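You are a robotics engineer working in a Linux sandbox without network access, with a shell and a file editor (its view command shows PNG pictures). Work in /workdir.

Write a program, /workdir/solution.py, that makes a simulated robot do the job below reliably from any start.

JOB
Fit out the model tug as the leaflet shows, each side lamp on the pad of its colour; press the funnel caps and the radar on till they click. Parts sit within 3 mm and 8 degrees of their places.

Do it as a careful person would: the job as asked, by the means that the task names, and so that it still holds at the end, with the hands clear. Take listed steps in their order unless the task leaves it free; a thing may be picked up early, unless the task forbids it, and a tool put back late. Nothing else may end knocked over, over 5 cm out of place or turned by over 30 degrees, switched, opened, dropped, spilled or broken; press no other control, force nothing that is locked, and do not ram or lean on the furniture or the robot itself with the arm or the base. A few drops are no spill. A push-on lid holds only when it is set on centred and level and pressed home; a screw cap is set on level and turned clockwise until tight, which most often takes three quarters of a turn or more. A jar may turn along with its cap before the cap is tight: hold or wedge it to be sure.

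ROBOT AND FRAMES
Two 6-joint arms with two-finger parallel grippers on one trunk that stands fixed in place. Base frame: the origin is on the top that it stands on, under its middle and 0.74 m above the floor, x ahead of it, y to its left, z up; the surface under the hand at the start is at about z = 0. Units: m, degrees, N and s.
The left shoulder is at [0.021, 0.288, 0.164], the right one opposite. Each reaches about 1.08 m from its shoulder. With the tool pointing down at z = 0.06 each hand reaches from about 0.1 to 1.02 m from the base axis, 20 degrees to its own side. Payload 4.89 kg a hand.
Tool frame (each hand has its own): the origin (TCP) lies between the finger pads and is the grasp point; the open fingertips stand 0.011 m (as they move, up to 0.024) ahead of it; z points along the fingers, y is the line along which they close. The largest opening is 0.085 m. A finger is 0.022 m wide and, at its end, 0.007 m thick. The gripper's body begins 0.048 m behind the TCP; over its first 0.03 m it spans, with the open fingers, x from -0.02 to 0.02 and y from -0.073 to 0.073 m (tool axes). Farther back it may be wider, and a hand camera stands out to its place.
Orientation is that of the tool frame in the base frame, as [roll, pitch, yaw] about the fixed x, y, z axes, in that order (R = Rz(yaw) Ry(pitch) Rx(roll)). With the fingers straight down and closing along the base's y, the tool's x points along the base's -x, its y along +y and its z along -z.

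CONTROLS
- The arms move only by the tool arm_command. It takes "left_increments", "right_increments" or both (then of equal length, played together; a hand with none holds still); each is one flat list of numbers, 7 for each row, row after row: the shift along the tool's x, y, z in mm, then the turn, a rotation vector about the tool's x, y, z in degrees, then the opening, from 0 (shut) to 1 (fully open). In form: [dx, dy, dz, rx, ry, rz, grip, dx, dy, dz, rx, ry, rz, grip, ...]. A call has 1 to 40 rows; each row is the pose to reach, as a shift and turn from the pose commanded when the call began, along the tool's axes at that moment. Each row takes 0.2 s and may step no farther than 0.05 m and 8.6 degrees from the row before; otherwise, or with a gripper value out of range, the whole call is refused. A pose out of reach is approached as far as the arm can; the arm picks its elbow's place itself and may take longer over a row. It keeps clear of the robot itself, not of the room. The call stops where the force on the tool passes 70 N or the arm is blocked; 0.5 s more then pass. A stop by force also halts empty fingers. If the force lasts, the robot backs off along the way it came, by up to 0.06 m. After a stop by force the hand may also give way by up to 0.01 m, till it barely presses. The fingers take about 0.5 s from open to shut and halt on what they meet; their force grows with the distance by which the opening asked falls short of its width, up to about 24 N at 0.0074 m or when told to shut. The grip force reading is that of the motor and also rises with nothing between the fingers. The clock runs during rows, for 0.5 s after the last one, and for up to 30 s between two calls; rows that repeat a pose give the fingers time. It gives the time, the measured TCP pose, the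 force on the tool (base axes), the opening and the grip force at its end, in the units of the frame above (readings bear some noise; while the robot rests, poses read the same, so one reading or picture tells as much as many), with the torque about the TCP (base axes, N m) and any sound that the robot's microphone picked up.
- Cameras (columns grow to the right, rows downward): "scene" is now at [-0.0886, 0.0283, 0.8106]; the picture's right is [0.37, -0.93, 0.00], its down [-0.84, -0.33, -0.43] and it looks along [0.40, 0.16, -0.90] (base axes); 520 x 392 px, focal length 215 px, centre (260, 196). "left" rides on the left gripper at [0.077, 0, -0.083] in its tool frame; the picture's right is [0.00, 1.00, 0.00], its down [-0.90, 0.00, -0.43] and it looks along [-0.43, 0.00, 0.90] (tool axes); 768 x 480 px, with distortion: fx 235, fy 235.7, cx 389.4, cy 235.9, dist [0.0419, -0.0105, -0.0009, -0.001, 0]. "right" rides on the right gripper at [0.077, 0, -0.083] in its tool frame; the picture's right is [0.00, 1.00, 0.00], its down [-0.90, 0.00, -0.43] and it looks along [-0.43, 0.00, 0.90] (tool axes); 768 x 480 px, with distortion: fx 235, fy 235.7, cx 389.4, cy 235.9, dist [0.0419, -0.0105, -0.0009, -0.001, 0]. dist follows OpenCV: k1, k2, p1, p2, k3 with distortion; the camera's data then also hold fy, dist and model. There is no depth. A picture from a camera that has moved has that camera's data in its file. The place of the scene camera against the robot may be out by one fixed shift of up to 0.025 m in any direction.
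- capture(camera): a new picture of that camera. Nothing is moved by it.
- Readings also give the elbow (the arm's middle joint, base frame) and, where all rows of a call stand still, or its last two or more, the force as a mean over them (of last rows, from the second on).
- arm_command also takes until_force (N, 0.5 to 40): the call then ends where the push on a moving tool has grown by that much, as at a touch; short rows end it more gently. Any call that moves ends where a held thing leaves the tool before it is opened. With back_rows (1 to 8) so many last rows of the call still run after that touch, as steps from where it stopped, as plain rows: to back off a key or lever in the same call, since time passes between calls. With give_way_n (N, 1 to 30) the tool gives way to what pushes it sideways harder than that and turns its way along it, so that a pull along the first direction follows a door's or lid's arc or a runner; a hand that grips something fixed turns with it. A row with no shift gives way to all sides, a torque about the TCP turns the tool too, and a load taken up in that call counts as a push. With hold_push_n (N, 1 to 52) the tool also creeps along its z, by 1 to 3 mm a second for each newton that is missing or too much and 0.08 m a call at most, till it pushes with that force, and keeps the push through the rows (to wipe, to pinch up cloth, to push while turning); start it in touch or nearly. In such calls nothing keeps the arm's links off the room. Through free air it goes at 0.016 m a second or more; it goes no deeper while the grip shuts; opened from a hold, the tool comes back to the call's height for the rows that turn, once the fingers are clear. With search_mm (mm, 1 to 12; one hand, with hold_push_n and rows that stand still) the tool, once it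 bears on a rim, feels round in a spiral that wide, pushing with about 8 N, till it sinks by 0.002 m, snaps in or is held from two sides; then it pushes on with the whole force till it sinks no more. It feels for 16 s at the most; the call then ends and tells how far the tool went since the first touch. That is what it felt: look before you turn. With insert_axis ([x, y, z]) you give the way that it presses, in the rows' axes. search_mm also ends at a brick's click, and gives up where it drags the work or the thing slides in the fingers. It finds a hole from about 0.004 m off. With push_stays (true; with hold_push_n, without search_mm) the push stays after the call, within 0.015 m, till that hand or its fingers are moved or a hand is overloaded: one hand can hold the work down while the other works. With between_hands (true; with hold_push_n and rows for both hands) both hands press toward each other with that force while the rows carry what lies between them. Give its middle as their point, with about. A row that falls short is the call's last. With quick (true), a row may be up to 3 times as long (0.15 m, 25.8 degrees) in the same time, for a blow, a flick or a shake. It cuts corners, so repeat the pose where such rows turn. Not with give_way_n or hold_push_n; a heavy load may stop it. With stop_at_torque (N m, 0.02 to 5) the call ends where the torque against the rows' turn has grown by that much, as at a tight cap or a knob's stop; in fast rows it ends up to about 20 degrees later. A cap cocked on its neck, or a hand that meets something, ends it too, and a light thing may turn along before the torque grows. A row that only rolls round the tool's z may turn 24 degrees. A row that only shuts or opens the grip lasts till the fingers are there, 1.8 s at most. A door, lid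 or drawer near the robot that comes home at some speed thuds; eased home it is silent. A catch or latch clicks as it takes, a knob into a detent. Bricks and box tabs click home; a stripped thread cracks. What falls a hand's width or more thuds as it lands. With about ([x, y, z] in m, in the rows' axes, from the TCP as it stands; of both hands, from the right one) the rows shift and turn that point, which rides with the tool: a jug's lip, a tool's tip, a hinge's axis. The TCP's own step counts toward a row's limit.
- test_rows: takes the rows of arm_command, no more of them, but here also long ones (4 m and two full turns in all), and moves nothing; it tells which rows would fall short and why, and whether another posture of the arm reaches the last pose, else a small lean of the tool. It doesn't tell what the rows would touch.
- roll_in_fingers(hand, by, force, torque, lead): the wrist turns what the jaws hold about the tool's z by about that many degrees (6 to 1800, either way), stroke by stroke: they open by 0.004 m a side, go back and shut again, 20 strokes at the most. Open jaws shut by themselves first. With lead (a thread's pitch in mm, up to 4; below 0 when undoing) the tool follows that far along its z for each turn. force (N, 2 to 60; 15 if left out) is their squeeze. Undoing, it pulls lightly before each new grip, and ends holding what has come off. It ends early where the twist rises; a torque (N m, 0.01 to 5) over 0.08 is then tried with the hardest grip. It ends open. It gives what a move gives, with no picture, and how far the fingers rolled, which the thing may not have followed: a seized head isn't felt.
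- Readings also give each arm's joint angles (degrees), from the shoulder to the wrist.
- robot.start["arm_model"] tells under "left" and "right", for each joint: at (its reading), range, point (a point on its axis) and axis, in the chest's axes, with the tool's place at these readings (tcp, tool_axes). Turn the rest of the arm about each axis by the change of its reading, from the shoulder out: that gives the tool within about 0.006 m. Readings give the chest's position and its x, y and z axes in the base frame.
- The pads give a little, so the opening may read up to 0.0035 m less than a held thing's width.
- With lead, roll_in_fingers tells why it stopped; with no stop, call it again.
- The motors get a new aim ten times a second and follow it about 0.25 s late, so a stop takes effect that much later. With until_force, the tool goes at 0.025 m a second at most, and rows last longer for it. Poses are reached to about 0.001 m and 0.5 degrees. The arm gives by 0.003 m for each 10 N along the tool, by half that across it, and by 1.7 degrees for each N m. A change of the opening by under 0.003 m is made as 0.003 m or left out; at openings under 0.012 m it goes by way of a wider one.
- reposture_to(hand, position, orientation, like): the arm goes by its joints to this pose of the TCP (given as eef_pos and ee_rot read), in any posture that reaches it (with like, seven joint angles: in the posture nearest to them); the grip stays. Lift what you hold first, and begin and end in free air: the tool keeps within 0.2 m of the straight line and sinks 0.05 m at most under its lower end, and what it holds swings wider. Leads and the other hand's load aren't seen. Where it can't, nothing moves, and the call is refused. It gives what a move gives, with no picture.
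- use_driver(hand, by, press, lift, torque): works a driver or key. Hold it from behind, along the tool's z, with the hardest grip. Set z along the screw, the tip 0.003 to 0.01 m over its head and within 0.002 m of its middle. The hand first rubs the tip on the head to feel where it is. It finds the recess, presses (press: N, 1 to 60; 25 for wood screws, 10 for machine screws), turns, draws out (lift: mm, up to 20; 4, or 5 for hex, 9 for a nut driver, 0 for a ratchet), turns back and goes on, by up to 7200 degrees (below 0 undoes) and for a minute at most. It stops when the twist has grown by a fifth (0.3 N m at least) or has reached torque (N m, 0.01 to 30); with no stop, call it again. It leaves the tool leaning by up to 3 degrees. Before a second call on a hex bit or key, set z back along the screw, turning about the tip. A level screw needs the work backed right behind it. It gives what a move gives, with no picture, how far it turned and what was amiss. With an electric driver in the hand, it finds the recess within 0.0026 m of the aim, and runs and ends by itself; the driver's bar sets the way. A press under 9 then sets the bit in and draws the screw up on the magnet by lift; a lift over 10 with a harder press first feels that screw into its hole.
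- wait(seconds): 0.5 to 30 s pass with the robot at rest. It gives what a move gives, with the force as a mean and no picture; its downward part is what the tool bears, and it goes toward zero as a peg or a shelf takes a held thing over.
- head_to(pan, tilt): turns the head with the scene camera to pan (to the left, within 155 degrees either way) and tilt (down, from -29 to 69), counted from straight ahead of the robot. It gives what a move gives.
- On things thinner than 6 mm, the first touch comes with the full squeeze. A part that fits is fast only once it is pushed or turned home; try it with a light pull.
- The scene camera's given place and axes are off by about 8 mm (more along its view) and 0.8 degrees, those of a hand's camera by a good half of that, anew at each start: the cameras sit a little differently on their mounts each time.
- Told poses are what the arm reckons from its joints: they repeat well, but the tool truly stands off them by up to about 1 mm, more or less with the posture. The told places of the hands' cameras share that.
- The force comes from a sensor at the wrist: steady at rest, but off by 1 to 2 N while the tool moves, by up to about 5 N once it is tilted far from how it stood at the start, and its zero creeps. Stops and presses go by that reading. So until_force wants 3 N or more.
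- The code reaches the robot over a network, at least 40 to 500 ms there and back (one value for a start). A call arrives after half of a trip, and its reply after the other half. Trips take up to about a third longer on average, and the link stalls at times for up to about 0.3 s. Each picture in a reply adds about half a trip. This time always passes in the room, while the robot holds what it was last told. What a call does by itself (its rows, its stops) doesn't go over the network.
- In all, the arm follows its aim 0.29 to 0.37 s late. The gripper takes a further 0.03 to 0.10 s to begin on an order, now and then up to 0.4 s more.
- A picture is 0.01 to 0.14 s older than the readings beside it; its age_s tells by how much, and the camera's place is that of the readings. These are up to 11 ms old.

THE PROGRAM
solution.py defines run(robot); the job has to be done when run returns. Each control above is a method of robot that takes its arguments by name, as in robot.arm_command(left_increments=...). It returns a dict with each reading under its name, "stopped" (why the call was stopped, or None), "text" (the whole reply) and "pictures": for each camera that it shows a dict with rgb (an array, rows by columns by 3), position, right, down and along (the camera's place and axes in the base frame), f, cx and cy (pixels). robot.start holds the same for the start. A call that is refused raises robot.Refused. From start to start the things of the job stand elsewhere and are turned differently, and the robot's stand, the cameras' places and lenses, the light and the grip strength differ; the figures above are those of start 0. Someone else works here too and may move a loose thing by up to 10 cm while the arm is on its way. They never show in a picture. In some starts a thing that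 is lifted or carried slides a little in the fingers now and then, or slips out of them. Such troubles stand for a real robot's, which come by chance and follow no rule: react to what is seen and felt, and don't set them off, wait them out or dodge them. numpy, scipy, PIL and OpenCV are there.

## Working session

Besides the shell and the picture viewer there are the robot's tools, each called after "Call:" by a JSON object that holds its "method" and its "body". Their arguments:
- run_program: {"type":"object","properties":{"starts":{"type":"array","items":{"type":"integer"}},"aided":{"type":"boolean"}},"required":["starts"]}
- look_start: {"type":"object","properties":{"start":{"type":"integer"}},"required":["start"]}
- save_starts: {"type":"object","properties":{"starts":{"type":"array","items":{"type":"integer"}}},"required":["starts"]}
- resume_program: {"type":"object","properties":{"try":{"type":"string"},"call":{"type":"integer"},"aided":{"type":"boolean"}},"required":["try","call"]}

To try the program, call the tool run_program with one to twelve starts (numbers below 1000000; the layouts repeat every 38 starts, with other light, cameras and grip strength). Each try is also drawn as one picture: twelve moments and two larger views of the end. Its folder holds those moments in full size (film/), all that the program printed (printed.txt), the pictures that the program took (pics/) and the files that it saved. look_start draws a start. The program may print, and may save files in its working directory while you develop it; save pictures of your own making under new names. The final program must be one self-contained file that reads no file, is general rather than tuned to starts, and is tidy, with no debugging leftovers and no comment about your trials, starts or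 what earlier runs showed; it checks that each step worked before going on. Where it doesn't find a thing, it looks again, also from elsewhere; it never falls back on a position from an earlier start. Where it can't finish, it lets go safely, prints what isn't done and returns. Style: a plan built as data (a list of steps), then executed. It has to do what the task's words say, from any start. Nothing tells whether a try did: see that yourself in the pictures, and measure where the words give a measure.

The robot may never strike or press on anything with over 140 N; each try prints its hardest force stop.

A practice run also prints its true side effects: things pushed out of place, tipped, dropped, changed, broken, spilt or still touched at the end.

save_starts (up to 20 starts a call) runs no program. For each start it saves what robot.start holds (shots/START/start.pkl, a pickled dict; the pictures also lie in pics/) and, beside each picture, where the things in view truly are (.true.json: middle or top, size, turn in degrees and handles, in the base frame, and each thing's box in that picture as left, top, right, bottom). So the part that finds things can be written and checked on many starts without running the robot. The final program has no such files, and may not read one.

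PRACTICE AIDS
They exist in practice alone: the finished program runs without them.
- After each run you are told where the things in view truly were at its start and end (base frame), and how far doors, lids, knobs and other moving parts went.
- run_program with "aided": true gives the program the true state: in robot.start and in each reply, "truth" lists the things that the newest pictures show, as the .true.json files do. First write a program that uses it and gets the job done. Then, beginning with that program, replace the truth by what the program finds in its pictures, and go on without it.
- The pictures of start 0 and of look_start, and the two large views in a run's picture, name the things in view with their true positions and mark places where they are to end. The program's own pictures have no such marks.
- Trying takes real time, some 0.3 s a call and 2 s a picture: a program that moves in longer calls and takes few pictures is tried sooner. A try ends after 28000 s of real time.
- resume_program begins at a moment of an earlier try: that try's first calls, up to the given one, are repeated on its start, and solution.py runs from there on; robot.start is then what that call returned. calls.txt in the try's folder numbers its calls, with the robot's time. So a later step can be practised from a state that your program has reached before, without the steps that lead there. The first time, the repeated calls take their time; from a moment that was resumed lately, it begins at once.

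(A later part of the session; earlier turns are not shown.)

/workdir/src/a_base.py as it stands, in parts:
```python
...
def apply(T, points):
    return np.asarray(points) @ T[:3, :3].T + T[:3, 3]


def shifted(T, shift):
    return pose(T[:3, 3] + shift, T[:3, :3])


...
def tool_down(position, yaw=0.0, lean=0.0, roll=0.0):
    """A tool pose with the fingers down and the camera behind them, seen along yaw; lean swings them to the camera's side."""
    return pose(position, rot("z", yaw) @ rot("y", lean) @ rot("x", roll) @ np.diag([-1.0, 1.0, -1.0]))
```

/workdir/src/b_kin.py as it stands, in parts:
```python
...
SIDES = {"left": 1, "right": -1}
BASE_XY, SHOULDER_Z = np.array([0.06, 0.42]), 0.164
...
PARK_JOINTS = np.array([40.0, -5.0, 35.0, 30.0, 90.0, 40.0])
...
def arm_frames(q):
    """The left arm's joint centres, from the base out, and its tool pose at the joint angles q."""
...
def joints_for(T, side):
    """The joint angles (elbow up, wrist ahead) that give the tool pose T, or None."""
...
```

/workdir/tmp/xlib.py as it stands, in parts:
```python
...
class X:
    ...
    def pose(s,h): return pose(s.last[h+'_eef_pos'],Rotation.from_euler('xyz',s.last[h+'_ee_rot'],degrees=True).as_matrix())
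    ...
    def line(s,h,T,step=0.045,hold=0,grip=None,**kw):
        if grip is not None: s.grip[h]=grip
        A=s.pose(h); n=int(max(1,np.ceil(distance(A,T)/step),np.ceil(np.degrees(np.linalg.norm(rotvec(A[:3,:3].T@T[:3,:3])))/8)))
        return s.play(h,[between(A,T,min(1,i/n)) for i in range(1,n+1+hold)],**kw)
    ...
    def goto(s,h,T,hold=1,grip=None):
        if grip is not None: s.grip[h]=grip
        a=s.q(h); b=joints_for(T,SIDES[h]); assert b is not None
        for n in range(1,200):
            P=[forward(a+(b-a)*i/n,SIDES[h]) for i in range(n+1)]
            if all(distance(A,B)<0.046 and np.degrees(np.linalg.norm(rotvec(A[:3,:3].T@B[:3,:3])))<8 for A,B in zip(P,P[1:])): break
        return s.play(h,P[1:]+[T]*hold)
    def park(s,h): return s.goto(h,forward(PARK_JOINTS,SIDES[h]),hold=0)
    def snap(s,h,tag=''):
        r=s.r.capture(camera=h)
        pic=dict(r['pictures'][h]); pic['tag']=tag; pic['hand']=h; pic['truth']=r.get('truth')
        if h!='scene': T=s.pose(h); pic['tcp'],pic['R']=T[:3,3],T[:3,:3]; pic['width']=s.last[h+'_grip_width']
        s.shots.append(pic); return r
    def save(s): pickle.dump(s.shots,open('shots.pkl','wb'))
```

View /workdir/tmp/a.png

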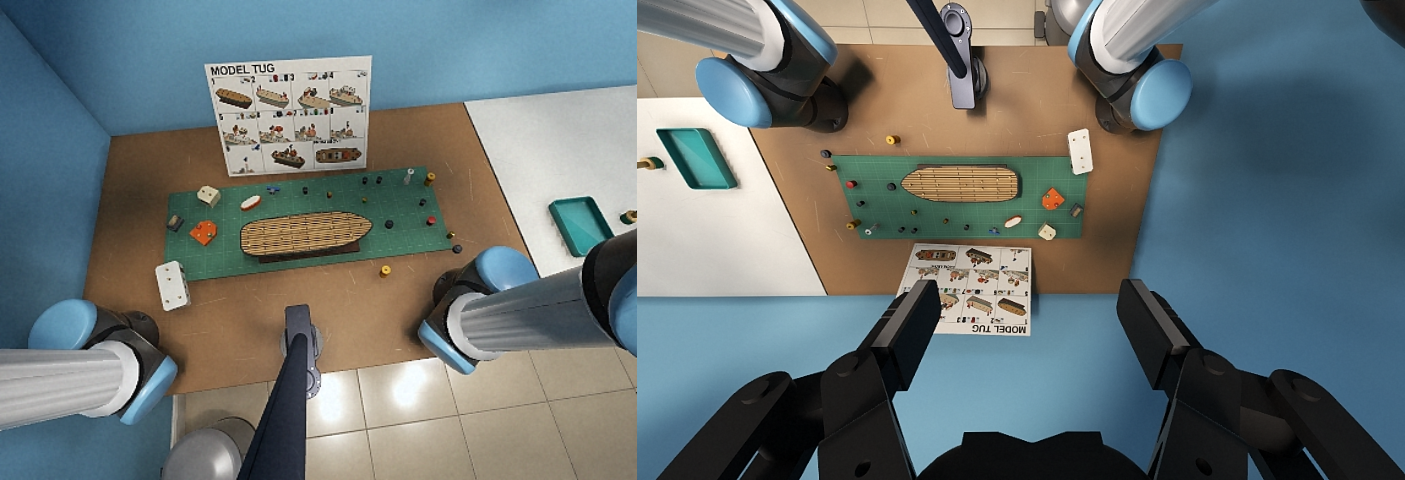

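```bash
cd /workdir; cat > tmp/t.py <<'EOF'
exec(open('src/a_base.py').read()+open('src/b_kin.py').read())
import pickle,re
np.set_printoptions(precision=3,suppress=True,linewidth=200)
o=pickle.load(open('runs/007_start14/probe.pkl','rb'))
def seg(a,b,n=25): return np.linspace(a,b,n)
def d(A,B): return np.linalg.norm(A[:,None]-B[None],axis=2).min()
def parts(q):
    J,T=arm_frames(q)
    return dict(base=seg([*BASE_XY,0.03],J[0]),sh=seg(J[0],J[1]),up=seg(J[1],J[2]),el=seg(J[2],J[3]),fore=seg(J[3],J[4]),w1=seg(J[4],J[5]),w2=seg(J[5],J[6]),hand=seg(J[6],apply(T,[0,0,-0.08])),fing=apply(T,seg([0,-.04,-.04],[0,.04,-.04],5)),tip=apply(T,seg([0,-.045,0.0],[0,.045,0.0],5)),cam=apply(T,seg([0.077,-.02,-.095],[0.077,.02,-.095],3)))
other={k:v*[1,-1,1] for k,v in parts(PARK_JOINTS).items()}
post=dict(foot=seg([-0.03,0,0.03],[0.03,0,0.03]),post=seg([0.0,0,0],[-0.0,0,0.8]))
R=[]
for T,q,t in o:
    if 'joint' in t: continue
    P=parts(q); lab='ok' if 'every' in t else 'body' if 'body' in t else 'other'
    sh=float(re.search(r'short by ([0-9.]+)',t).group(1)) if lab!='ok' else 0
    f={}
    for a in ['w2','hand','fing','tip','cam']:
        f[a+'-own']=min(d(P[a],P[b]) for b in ['base','sh','up']); f[a+'-oth']=min(d(P[a],other[b]) for b in ['base','sh','up'])
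    for a in ['up','el','fore','w1','w2','hand','fing','tip','cam']: f[a+'-post']=d(P[a],post['post'])
    f['cam-fore']=d(P['cam'],P['fore']); f['hand-fore']=d(P['hand'],P['fore']); f['w1-oth']=min(d(P['w1'],other[b]) for b in ['base','sh','up'])
    f['w1-own']=min(d(P['w1'],P[b]) for b in ['base','sh','up'])
    f['q3']=(180-q[2])/100
    R.append((lab,sh,f,T,q))
mins={k:np.sort([r[2][k] for r in R if r[0]=='ok'])[:3] for k in R[0][2]}
for k in mins: print(k,mins[k])
for r in sorted(R,key=lambda r:r[1]):
    if r[0]!='ok':
        m=sorted((v-mins[k][0],k,v) for k,v in r[2].items())[:2]
        if m[0][0]>-0.012: print(r[0],r[1],[(k,round(a,3),round(v,3)) for a,k,v in m].__repr__().replace('np.float64',''),r[3][:3,3],r[4].round(0))
print([ (q.round(0)) for T,q,t in o if 'joint 6' in t][:8])
EOF
python3 tmp/t.py
```

```text
w2-own [0.142 0.142 0.143]
w2-oth [0.102 0.129 0.131]
hand-own [0.149 0.152 0.154]
hand-oth [0.102 0.129 0.131]
fing-own [0.114 0.118 0.125]
fing-oth [0.13  0.135 0.135]
tip-own [0.104 0.106 0.123]
tip-oth [0.107 0.111 0.13 ]
cam-own [0.089 0.099 0.105]
cam-oth [0.105 0.128 0.129]
up-post [0.061 0.085 0.089]
el-post [0.061 0.085 0.089]
fore-post [0.051 0.134 0.138]
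w1-post [0.019 0.035 0.042]
w2-post [0.017 0.035 0.036]
hand-post [0.053 0.053 0.057]
fing-post [0.05  0.057 0.062]
tip-post [0.05  0.054 0.056]
cam-post [0.036 0.041 0.045]
cam-fore [0.087 0.1   0.104]
hand-fore [0.14  0.143 0.145]
w1-oth [0.16  0.172 0.201]
w1-own [0.142 0.142 0.143]
q3 [0.211 0.212 0.213]
body 0.004 [('q3', (-0.004), (0.208)), ('w1-own', (-0.002), (0.139))] [ 0.253 -0.31   0.052] [  -7.  -36.  159.  123.   90. -124.]
body 0.004 [('w1-post', (0.003), (0.022)), ('w2-post', (0.003), (0.02))] [ 0.108 -0.067  0.026] [ 77.  18. 122. 109. 115. 146.]
body 0.004 [('w1-post', (-0.004), (0.015)), ('w2-post', (-0.002), (0.015))] [0.032 0.096 0.049] [ 78.  17. 119. 135.  90.  44.]
body 0.006 [('fing-own', (0.006), (0.12)), ('hand-own', (0.016), (0.164))] [ 0.285 -0.41   0.121] [-43. -49. 151. 100.  83.  75.]
body 0.006 [('q3', (-0.009), (0.202)), ('w1-own', (-0.006), (0.136))] [ 0.306 -0.461  0.032] [-49. -26. 160. 132.  84.  78.]
body 0.007 [('q3', (-0.008), (0.203)), ('w1-own', (-0.005), (0.136))] [ 0.129 -0.187  0.028] [ 40. -23. 160. 137.  90.  24.]
body 0.009 [('q3', (-0.011), (0.201)), ('w1-own', (-0.007), (0.135))] [ 0.154 -0.215  0.043] [ 29. -33. 160. 127.  90.  38.]
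body 0.009 [('q3', (-0.005), (0.206)), ('w1-own', (-0.003), (0.138))] [ 0.054 -0.176  0.089] [ 48. -52. 159. 117.  82. 139.]
body 0.009 [('q3', (-0.01), (0.201)), ('w1-own', (-0.007), (0.135))] [ 0.239 -0.319  0.057] [ -11.  -44.  160.  115.   90. -168.]
body 0.01 [('q3', (-0.011), (0.2)), ('w1-own', (-0.007), (0.134))] [ 0.242 -0.402  0.071] [-18. -46. 160. 118. 104.  76.]
body 0.012 [('up-post', (0.009), (0.07)), ('el-post', (0.015), (0.076))] [0.248 0.462 0.058] [ 69.  70.  21.  91.  90. -44.]
body 0.012 [('fing-oth', (0.008), (0.138)), ('up-post', (0.009), (0.069))] [0.22  0.482 0.104] [ 70.  68.  19.  91.  83. 117.]
body 0.014 [('tip-own', (-0.012), (0.092)), ('fing-own', (-0.0), (0.113))] [ 0.194 -0.391  0.141] [-28. -30. 141.  77. 101. -15.]
body 0.015 [('fing-own', (-0.002), (0.112)), ('tip-own', (0.003), (0.107))] [ 0.138 -0.217  0.141] [ 22. -52. 148.  94.  84.  73.]
body 0.015 [('hand-own', (-0.003), (0.146)), ('fing-own', (0.005), (0.118))] [ 0.311 -0.405  0.09 ] [-55. -52. 157. 102.  71.  81.]
body 0.015 [('cam-own', (-0.007), (0.082)), ('hand-own', (0.003), (0.152))] [ 0.237 -0.326  0.111] [-14. -52. 153. 100.  90.  17.]
body 0.018 [('q3', (-0.001), (0.211)), ('w1-own', (-0.001), (0.141))] [ 0.237 -0.296  0.058] [ -3. -40. 159. 119.  90.  12.]
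other 0.021 [('fing-oth', (0.015), (0.145)), ('hand-oth', (0.024), (0.126))] [0.05  0.217 0.046] [ 79.  30.  98. 128.  90. -32.]
body 0.024 [('hand-own', (-0.009), (0.139)), ('q3', (-0.009), (0.202))] [ 0.151 -0.304  0.06 ] [ 24. -46. 160. 108. 106. -70.]
body 0.024 [('hand-own', (-0.011), (0.138)), ('cam-own', (-0.005), (0.084))] [ 0.195 -0.354  0.081] [ -8. -45. 155. 100. 102. -51.]
body 0.028 [('up-post', (0.001), (0.062)), ('el-post', (0.005), (0.066))] [0.25  0.436 0.04 ] [ 71.  69.  26.  91.  97. 117.]
body 0.034 [('tip-post', (-0.003), (0.047)), ('fing-post', (0.003), (0.053))] [0.047 0.076 0.041] [ 76.  16. 122. 138.  90. 119.]
body 0.038 [('hand-fore', (0.014), (0.154)), ('cam-fore', (0.032), (0.119))] [0.12  0.129 0.037] [ 82.  27. 111. 137. 119. -87.]
body 0.044 [('fing-post', (-0.007), (0.043)), ('tip-post', (-0.001), (0.049))] [ 0.061 -0.061  0.022] [ 68.  23. 115.  94.  90.   0.]
body 0.08 [('hand-own', (0.005), (0.154)), ('tip-own', (0.021), (0.126))] [ 0.187 -0.361  0.06 ] [-18. -19. 149.  94.  99. 168.]
[array([  57.,   10.,  133.,  144.,   90., -129.]), array([  75.,   20.,  126.,  160.,   98., -151.]), array([-19., -59., 153., 111.,  86., 168.]), array([  70.,   26.,   87.,  114.,   90., -136.]), array([  45.,  -16.,  147.,  129.,   89., -162.]), array([  65.,   14.,  123.,  156.,   96., -162.]), array([  53.,  -11.,  130.,  114.,   89., -166.]), array([  79.,   42.,   80.,  115.,   88., -167.])]
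```

```bash
cd /workdir; cat src/a_base.py src/b_kin.py tmp/xlib.py > solution.py; cat >> solution.py <<'EOF'
SURVEY=[(0.17,0.10,0.27,0,10,0),(0.28,0.13,0.25,0,-5,0),(0.41,0.10,0.26,0,15,0),(0.41,0.33,0.26,0,10,0),(0.30,0.36,0.26,0,25,0),(0.34,0.27,0.25,70,10,0),(0.33,0.30,0.26,-80,10,0),(0.30,0.08,0.25,-90,10,0),(0.24,0.16,0.25,70,5,0)]
def run(robot):
    b=X(robot); rng=np.random.default_rng(int(robot.start['left_eef_pos'][0]*1e4)); t0=time.time(); TT=[]
    def note(r):
        for t in r['truth']:
            if not any(u['name']==t['name'] and np.linalg.norm(np.subtract(u['centre'],t['centre']))<0.003 for u in TT): TT.append(t)
    for h in SIDES: b.line(h,shifted(b.pose(h),[0,0,0.45-b.pose(h)[2,3]]))
    b.park('right'); b.park('left'); b.last=robot.wait(seconds=0.5)
    for h in SIDES: note(b.snap(h,'over'))
    for h,sg in SIDES.items():
        b.goto(h,tool_down([0.33,0.1*sg,0.3]),hold=0)
        for x,y,z,yaw,lean,roll in SURVEY:
            T=tool_down([0,0,0],yaw*sg,lean,roll*sg); T[:3,3]=np.array([x,y*sg,z])-T[:3,:3]@[0.077,0,-0.083]
            b.goto(h,T,hold=2); note(b.snap(h,'cal'))
        c=[t for t in TT if t['name']!='tug hull' and np.hypot(t['centre'][0]-.06,t['centre'][1]-.42*sg)>0.25 and 0.14<t['centre'][0]<0.47 and t['centre'][1]*sg>-0.1 and t['centre'][1]<0.4]
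        c.sort(key=lambda t:rng.random()-(t['tilt']>20)-.5*(t['name'] in('funnel cap','radar','searchlight','mast')))
        for t in c[:2 if sg>0 else 3]:
            y0=rng.uniform(-60,60)
            for yaw in (y0-45,y0+45):
                T=tool_down([*t['centre'][:2],0.11],yaw)
                if joints_for(T,sg) is None: continue
                b.goto(h,T,hold=2); note(b.snap(h,'close '+t['name']))
        b.goto(h,tool_down([0.33,0.1*sg,0.3]),hold=0); b.park(h)
    pickle.dump(TT,open('truth.pkl','wb')); b.save()
    print(len(TT),'things',time.time()-t0)
EOF
```

```text
(no output)
```

Call:
{"method": "run_program", "body": {"starts": [42,51,75,44], "aided": true}}

```text
start 42: the program ran to its end; ended at 120 s after 74 calls; force stops 0; side effects: none; picture: runs/008_start42/film.png
truly, at the start (base frame, m): tug hull middle [0.265, 0.055, 0.046], turned -90.0 degrees; deckhouse middle [0.189, 0.318, 0.026], turned 10.0 degrees; wheelhouse middle [0.444, 0.238, 0.027], turned 127.0 degrees; funnel middle [0.127, -0.018, 0.024], turned 17.0 degrees; funnel middle [0.476, -0.365, 0.011], turned 4.0 degrees; wheelhouse roof middle [0.453, 0.45, 0.018], turned 135.0 degrees; mast middle [0.404, 0.099, 0.039], turned -128.0 degrees; searchlight middle [0.382, -0.343, 0.013], turned -13.0 degrees; red side lamp middle [0.342, -0.133, 0.018], turned 47.0 degrees; green side lamp middle [0.329, -0.238, 0.018], turned -12.0 degrees; towing winch middle [0.222, 0.401, 0.024], turned 68.0 degrees; work boat middle [0.354, 0.191, 0.017], turned 161.0 degrees; capstan middle [0.33, -0.349, 0.01], turned -144.0 degrees; bollard middle [0.362, -0.08, 0.018], turned 69.0 degrees; bollard middle [0.448, -0.035, 0.018], turned 56.0 degrees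; bollard middle [0.486, -0.296, 0.007], turned 72.0 degrees
truly, at the end (base frame, m): tug hull middle [0.265, 0.055, 0.046], turned -90.0 degrees; deckhouse middle [0.189, 0.318, 0.026], turned 10.0 degrees; wheelhouse middle [0.444, 0.238, 0.027], turned 127.0 degrees; funnel middle [0.127, -0.018, 0.024], turned 17.0 degrees; funnel middle [0.476, -0.365, 0.011], turned 4.0 degrees; wheelhouse roof middle [0.453, 0.45, 0.018], turned 135.0 degrees; mast middle [0.404, 0.099, 0.039], turned -128.0 degrees; searchlight middle [0.382, -0.343, 0.013], turned -13.0 degrees; towing winch middle [0.222, 0.401, 0.024], turned 68.0 degrees; work boat middle [0.354, 0.191, 0.017], turned 161.0 degrees; capstan middle [0.33, -0.349, 0.01], turned -144.0 degrees; bollard middle [0.362, -0.08, 0.018], turned 69.0 degrees; bollard middle [0.448, -0.035, 0.018], turned 56.0 degrees; bollard middle [0.486, -0.296, 0.007], turned 72.0 degrees; bollard middle [0.505, -0.252, 0.01], turned 62.0 degrees; funnel cap middle [0.246, -0.266, 0.016], turned -171.0 degrees
22 things 96.72776293754578

start 51: the program ran to its end; ended at 117 s after 74 calls; force stops 0; side effects: none; picture: runs/008_start51/film.png
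truly, at the start (base frame, m): tug hull middle [0.265, 0.105, 0.046], turned -90.0 degrees; deckhouse middle [0.183, 0.423, 0.025], turned 68.0 degrees; wheelhouse middle [0.33, 0.414, 0.027], turned -33.0 degrees; funnel middle [0.289, -0.316, 0.011], turned 1.0 degrees; wheelhouse roof middle [0.38, 0.257, 0.019], turned 54.0 degrees; mast middle [0.51, -0.125, 0.009], turned 79.0 degrees; red side lamp middle [0.373, -0.124, 0.018], turned -35.0 degrees; towing winch middle [0.408, 0.492, 0.024], turned -156.0 degrees; work boat middle [0.481, 0.438, 0.016], turned -61.0 degrees; bollard middle [0.347, 0.153, 0.018], turned 172.0 degrees; bollard middle [0.482, -0.087, 0.01], turned 41.0 degrees; bollard middle [0.388, -0.064, 0.018], turned 81.0 degrees; bollard middle [0.484, 0.11, 0.01], turned 104.0 degrees; funnel cap middle [0.345, -0.273, 0.016], turned -5.0 degrees; radar middle [0.33, -0.187, 0.016], turned 43.0 degrees; tug leaflet middle [0.609, 0.115, 0.133], turned -90.0 degrees
truly, at the end (base frame, m): tug hull middle [0.265, 0.105, 0.046], turned -90.0 degrees; deckhouse middle [0.183, 0.423, 0.025], turned 68.0 degrees; wheelhouse middle [0.33, 0.414, 0.027], turned -33.0 degrees; funnel middle [0.093, 0.01, 0.024], turned -153.0 degrees; funnel middle [0.289, -0.316, 0.011], turned 1.0 degrees; wheelhouse roof middle [0.38, 0.257, 0.019], turned 54.0 degrees; mast middle [0.51, -0.125, 0.009], turned 79.0 degrees; searchlight middle [0.259, -0.307, 0.007], turned -163.0 degrees; red side lamp middle [0.373, -0.124, 0.018], turned -35.0 degrees; towing winch middle [0.408, 0.492, 0.024], turned -156.0 degrees; work boat middle [0.481, 0.438, 0.016], turned -61.0 degrees; capstan middle [0.263, -0.106, 0.021], turned 75.0 degrees; bollard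 middle [0.347, 0.153, 0.018], turned 172.0 degrees; bollard middle [0.482, -0.087, 0.01], turned 41.0 degrees; bollard middle [0.388, -0.064, 0.018], turned 81.0 degrees; bollard middle [0.484, 0.11, 0.01], turned 104.0 degrees
19 things 97.2966980934143

start 75: the program ran to its end; ended at 128 s after 74 calls; force stops 0; side effects: none; picture: runs/008_start75/film.png
truly, at the start (base frame, m): tug hull middle [0.265, -0.045, 0.046], turned -90.0 degrees; deckhouse middle [0.186, 0.293, 0.026], turned 149.0 degrees; wheelhouse middle [0.251, 0.173, 0.027], turned 3.0 degrees; funnel middle [0.159, -0.249, 0.011], turned 90.0 degrees; funnel middle [0.158, -0.335, 0.011], turned 88.0 degrees; wheelhouse roof middle [0.397, 0.069, 0.019], turned 149.0 degrees; mast middle [0.457, -0.277, 0.039], turned 35.0 degrees; searchlight middle [0.49, -0.412, 0.007], turned 89.0 degrees; red side lamp middle [0.383, -0.131, 0.018], turned 63.0 degrees; green side lamp middle [0.504, -0.344, 0.01], turned -160.0 degrees; towing winch middle [0.394, 0.152, 0.024], turned 8.0 degrees; work boat middle [0.328, 0.342, 0.017], turned 175.0 degrees; capstan middle [0.255, -0.407, 0.021], turned 142.0 degrees; bollard middle [0.384, -0.373, 0.018], turned 174.0 degrees; bollard middle [0.404, -0.033, 0.018], turned -82.0 degrees; bollard middle [0.294, -0.332, 0.018], turned -163.0 degrees
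truly, at the end (base frame, m): tug hull middle [0.265, -0.045, 0.046], turned -90.0 degrees; deckhouse middle [0.186, 0.293, 0.026], turned 149.0 degrees; wheelhouse middle [0.251, 0.173, 0.027], turned 3.0 degrees; funnel middle [0.159, -0.249, 0.011], turned 90.0 degrees; funnel middle [0.158, -0.335, 0.011], turned 88.0 degrees; wheelhouse roof middle [0.397, 0.069, 0.019], turned 149.0 degrees; mast middle [0.457, -0.277, 0.039], turned 35.0 degrees; searchlight middle [0.49, -0.412, 0.007], turned 89.0 degrees; red side lamp middle [0.383, -0.131, 0.018], turned 63.0 degrees; towing winch middle [0.394, 0.152, 0.024], turned 8.0 degrees; work boat middle [0.328, 0.342, 0.017], turned 175.0 degrees; capstan middle [0.255, -0.407, 0.021], turned 142.0 degrees; bollard middle [0.384, -0.373, 0.018], turned 174.0 degrees; bollard middle [0.404, -0.033, 0.018], turned -82.0 degrees; bollard middle [0.294, -0.332, 0.018], turned -163.0 degrees; bollard middle [0.474, -0.033, 0.018], turned -128.0 degrees
21 things 105.58286833763123

start 44: the program ran to its end; ended at 118 s after 75 calls; force stops 0; side effects: none; picture: runs/008_start44/film.png
truly, at the start (base frame, m): tug hull middle [0.209, 0.042, 0.044], turned 123.0 degrees; deckhouse middle [0.21, 0.322, 0.027], turned -163.0 degrees; wheelhouse middle [0.225, 0.458, 0.024], turned 177.0 degrees; funnel middle [0.227, -0.177, 0.032], turned -90.0 degrees; funnel middle [0.196, -0.233, 0.032], turned -145.0 degrees; wheelhouse roof middle [0.417, 0.205, 0.019], turned -179.0 degrees; mast middle [0.387, 0.128, 0.039], turned -103.0 degrees; red side lamp middle [0.484, 0.033, 0.01], turned -58.0 degrees; green side lamp middle [0.447, -0.304, 0.018], turned -157.0 degrees; towing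 winch middle [0.348, 0.424, 0.024], turned 4.0 degrees; work boat middle [0.453, 0.34, 0.017], turned -114.0 degrees; capstan middle [0.388, -0.325, 0.021], turned 163.0 degrees; bollard middle [0.306, -0.199, 0.018], turned -169.0 degrees; bollard middle [0.492, -0.139, 0.007], turned -89.0 degrees; bollard middle [0.38, -0.192, 0.018], turned -174.0 degrees; bollard middle [0.458, 0.134, 0.018], turned 176.0 degrees
truly, at the end (base frame, m): tug hull middle [0.209, 0.042, 0.044], turned 123.0 degrees; deckhouse middle [0.21, 0.322, 0.027], turned -163.0 degrees; wheelhouse middle [0.225, 0.458, 0.024], turned 177.0 degrees; funnel middle [0.227, -0.177, 0.032], turned -90.0 degrees; funnel middle [0.196, -0.233, 0.032], turned -145.0 degrees; wheelhouse roof middle [0.417, 0.205, 0.019], turned -179.0 degrees; mast middle [0.387, 0.128, 0.039], turned -103.0 degrees; searchlight middle [0.175, -0.313, 0.007], turned 176.0 degrees; towing winch middle [0.348, 0.424, 0.024], turned 4.0 degrees; work boat middle [0.453, 0.34, 0.017], turned -114.0 degrees; capstan middle [0.388, -0.325, 0.021], turned 163.0 degrees; bollard middle [0.306, -0.199, 0.018], turned -169.0 degrees; bollard middle [0.492, -0.139, 0.007], turned -89.0 degrees; bollard middle [0.38, -0.192, 0.018], turned -174.0 degrees; bollard middle [0.458, 0.134, 0.018], turned 176.0 degrees; funnel cap middle [0.295, -0.344, 0.012], turned 45.0 degrees
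18 things 97.87930870056152
```

```bash
cd /workdir; du -sh runs/*|tail -4; df -h . | tail -1
```

```text
52M	runs/008_start42
51M	runs/008_start44
53M	runs/008_start51
51M	runs/008_start75
/dev/vda        252G  1.9G   80G   3% /
```

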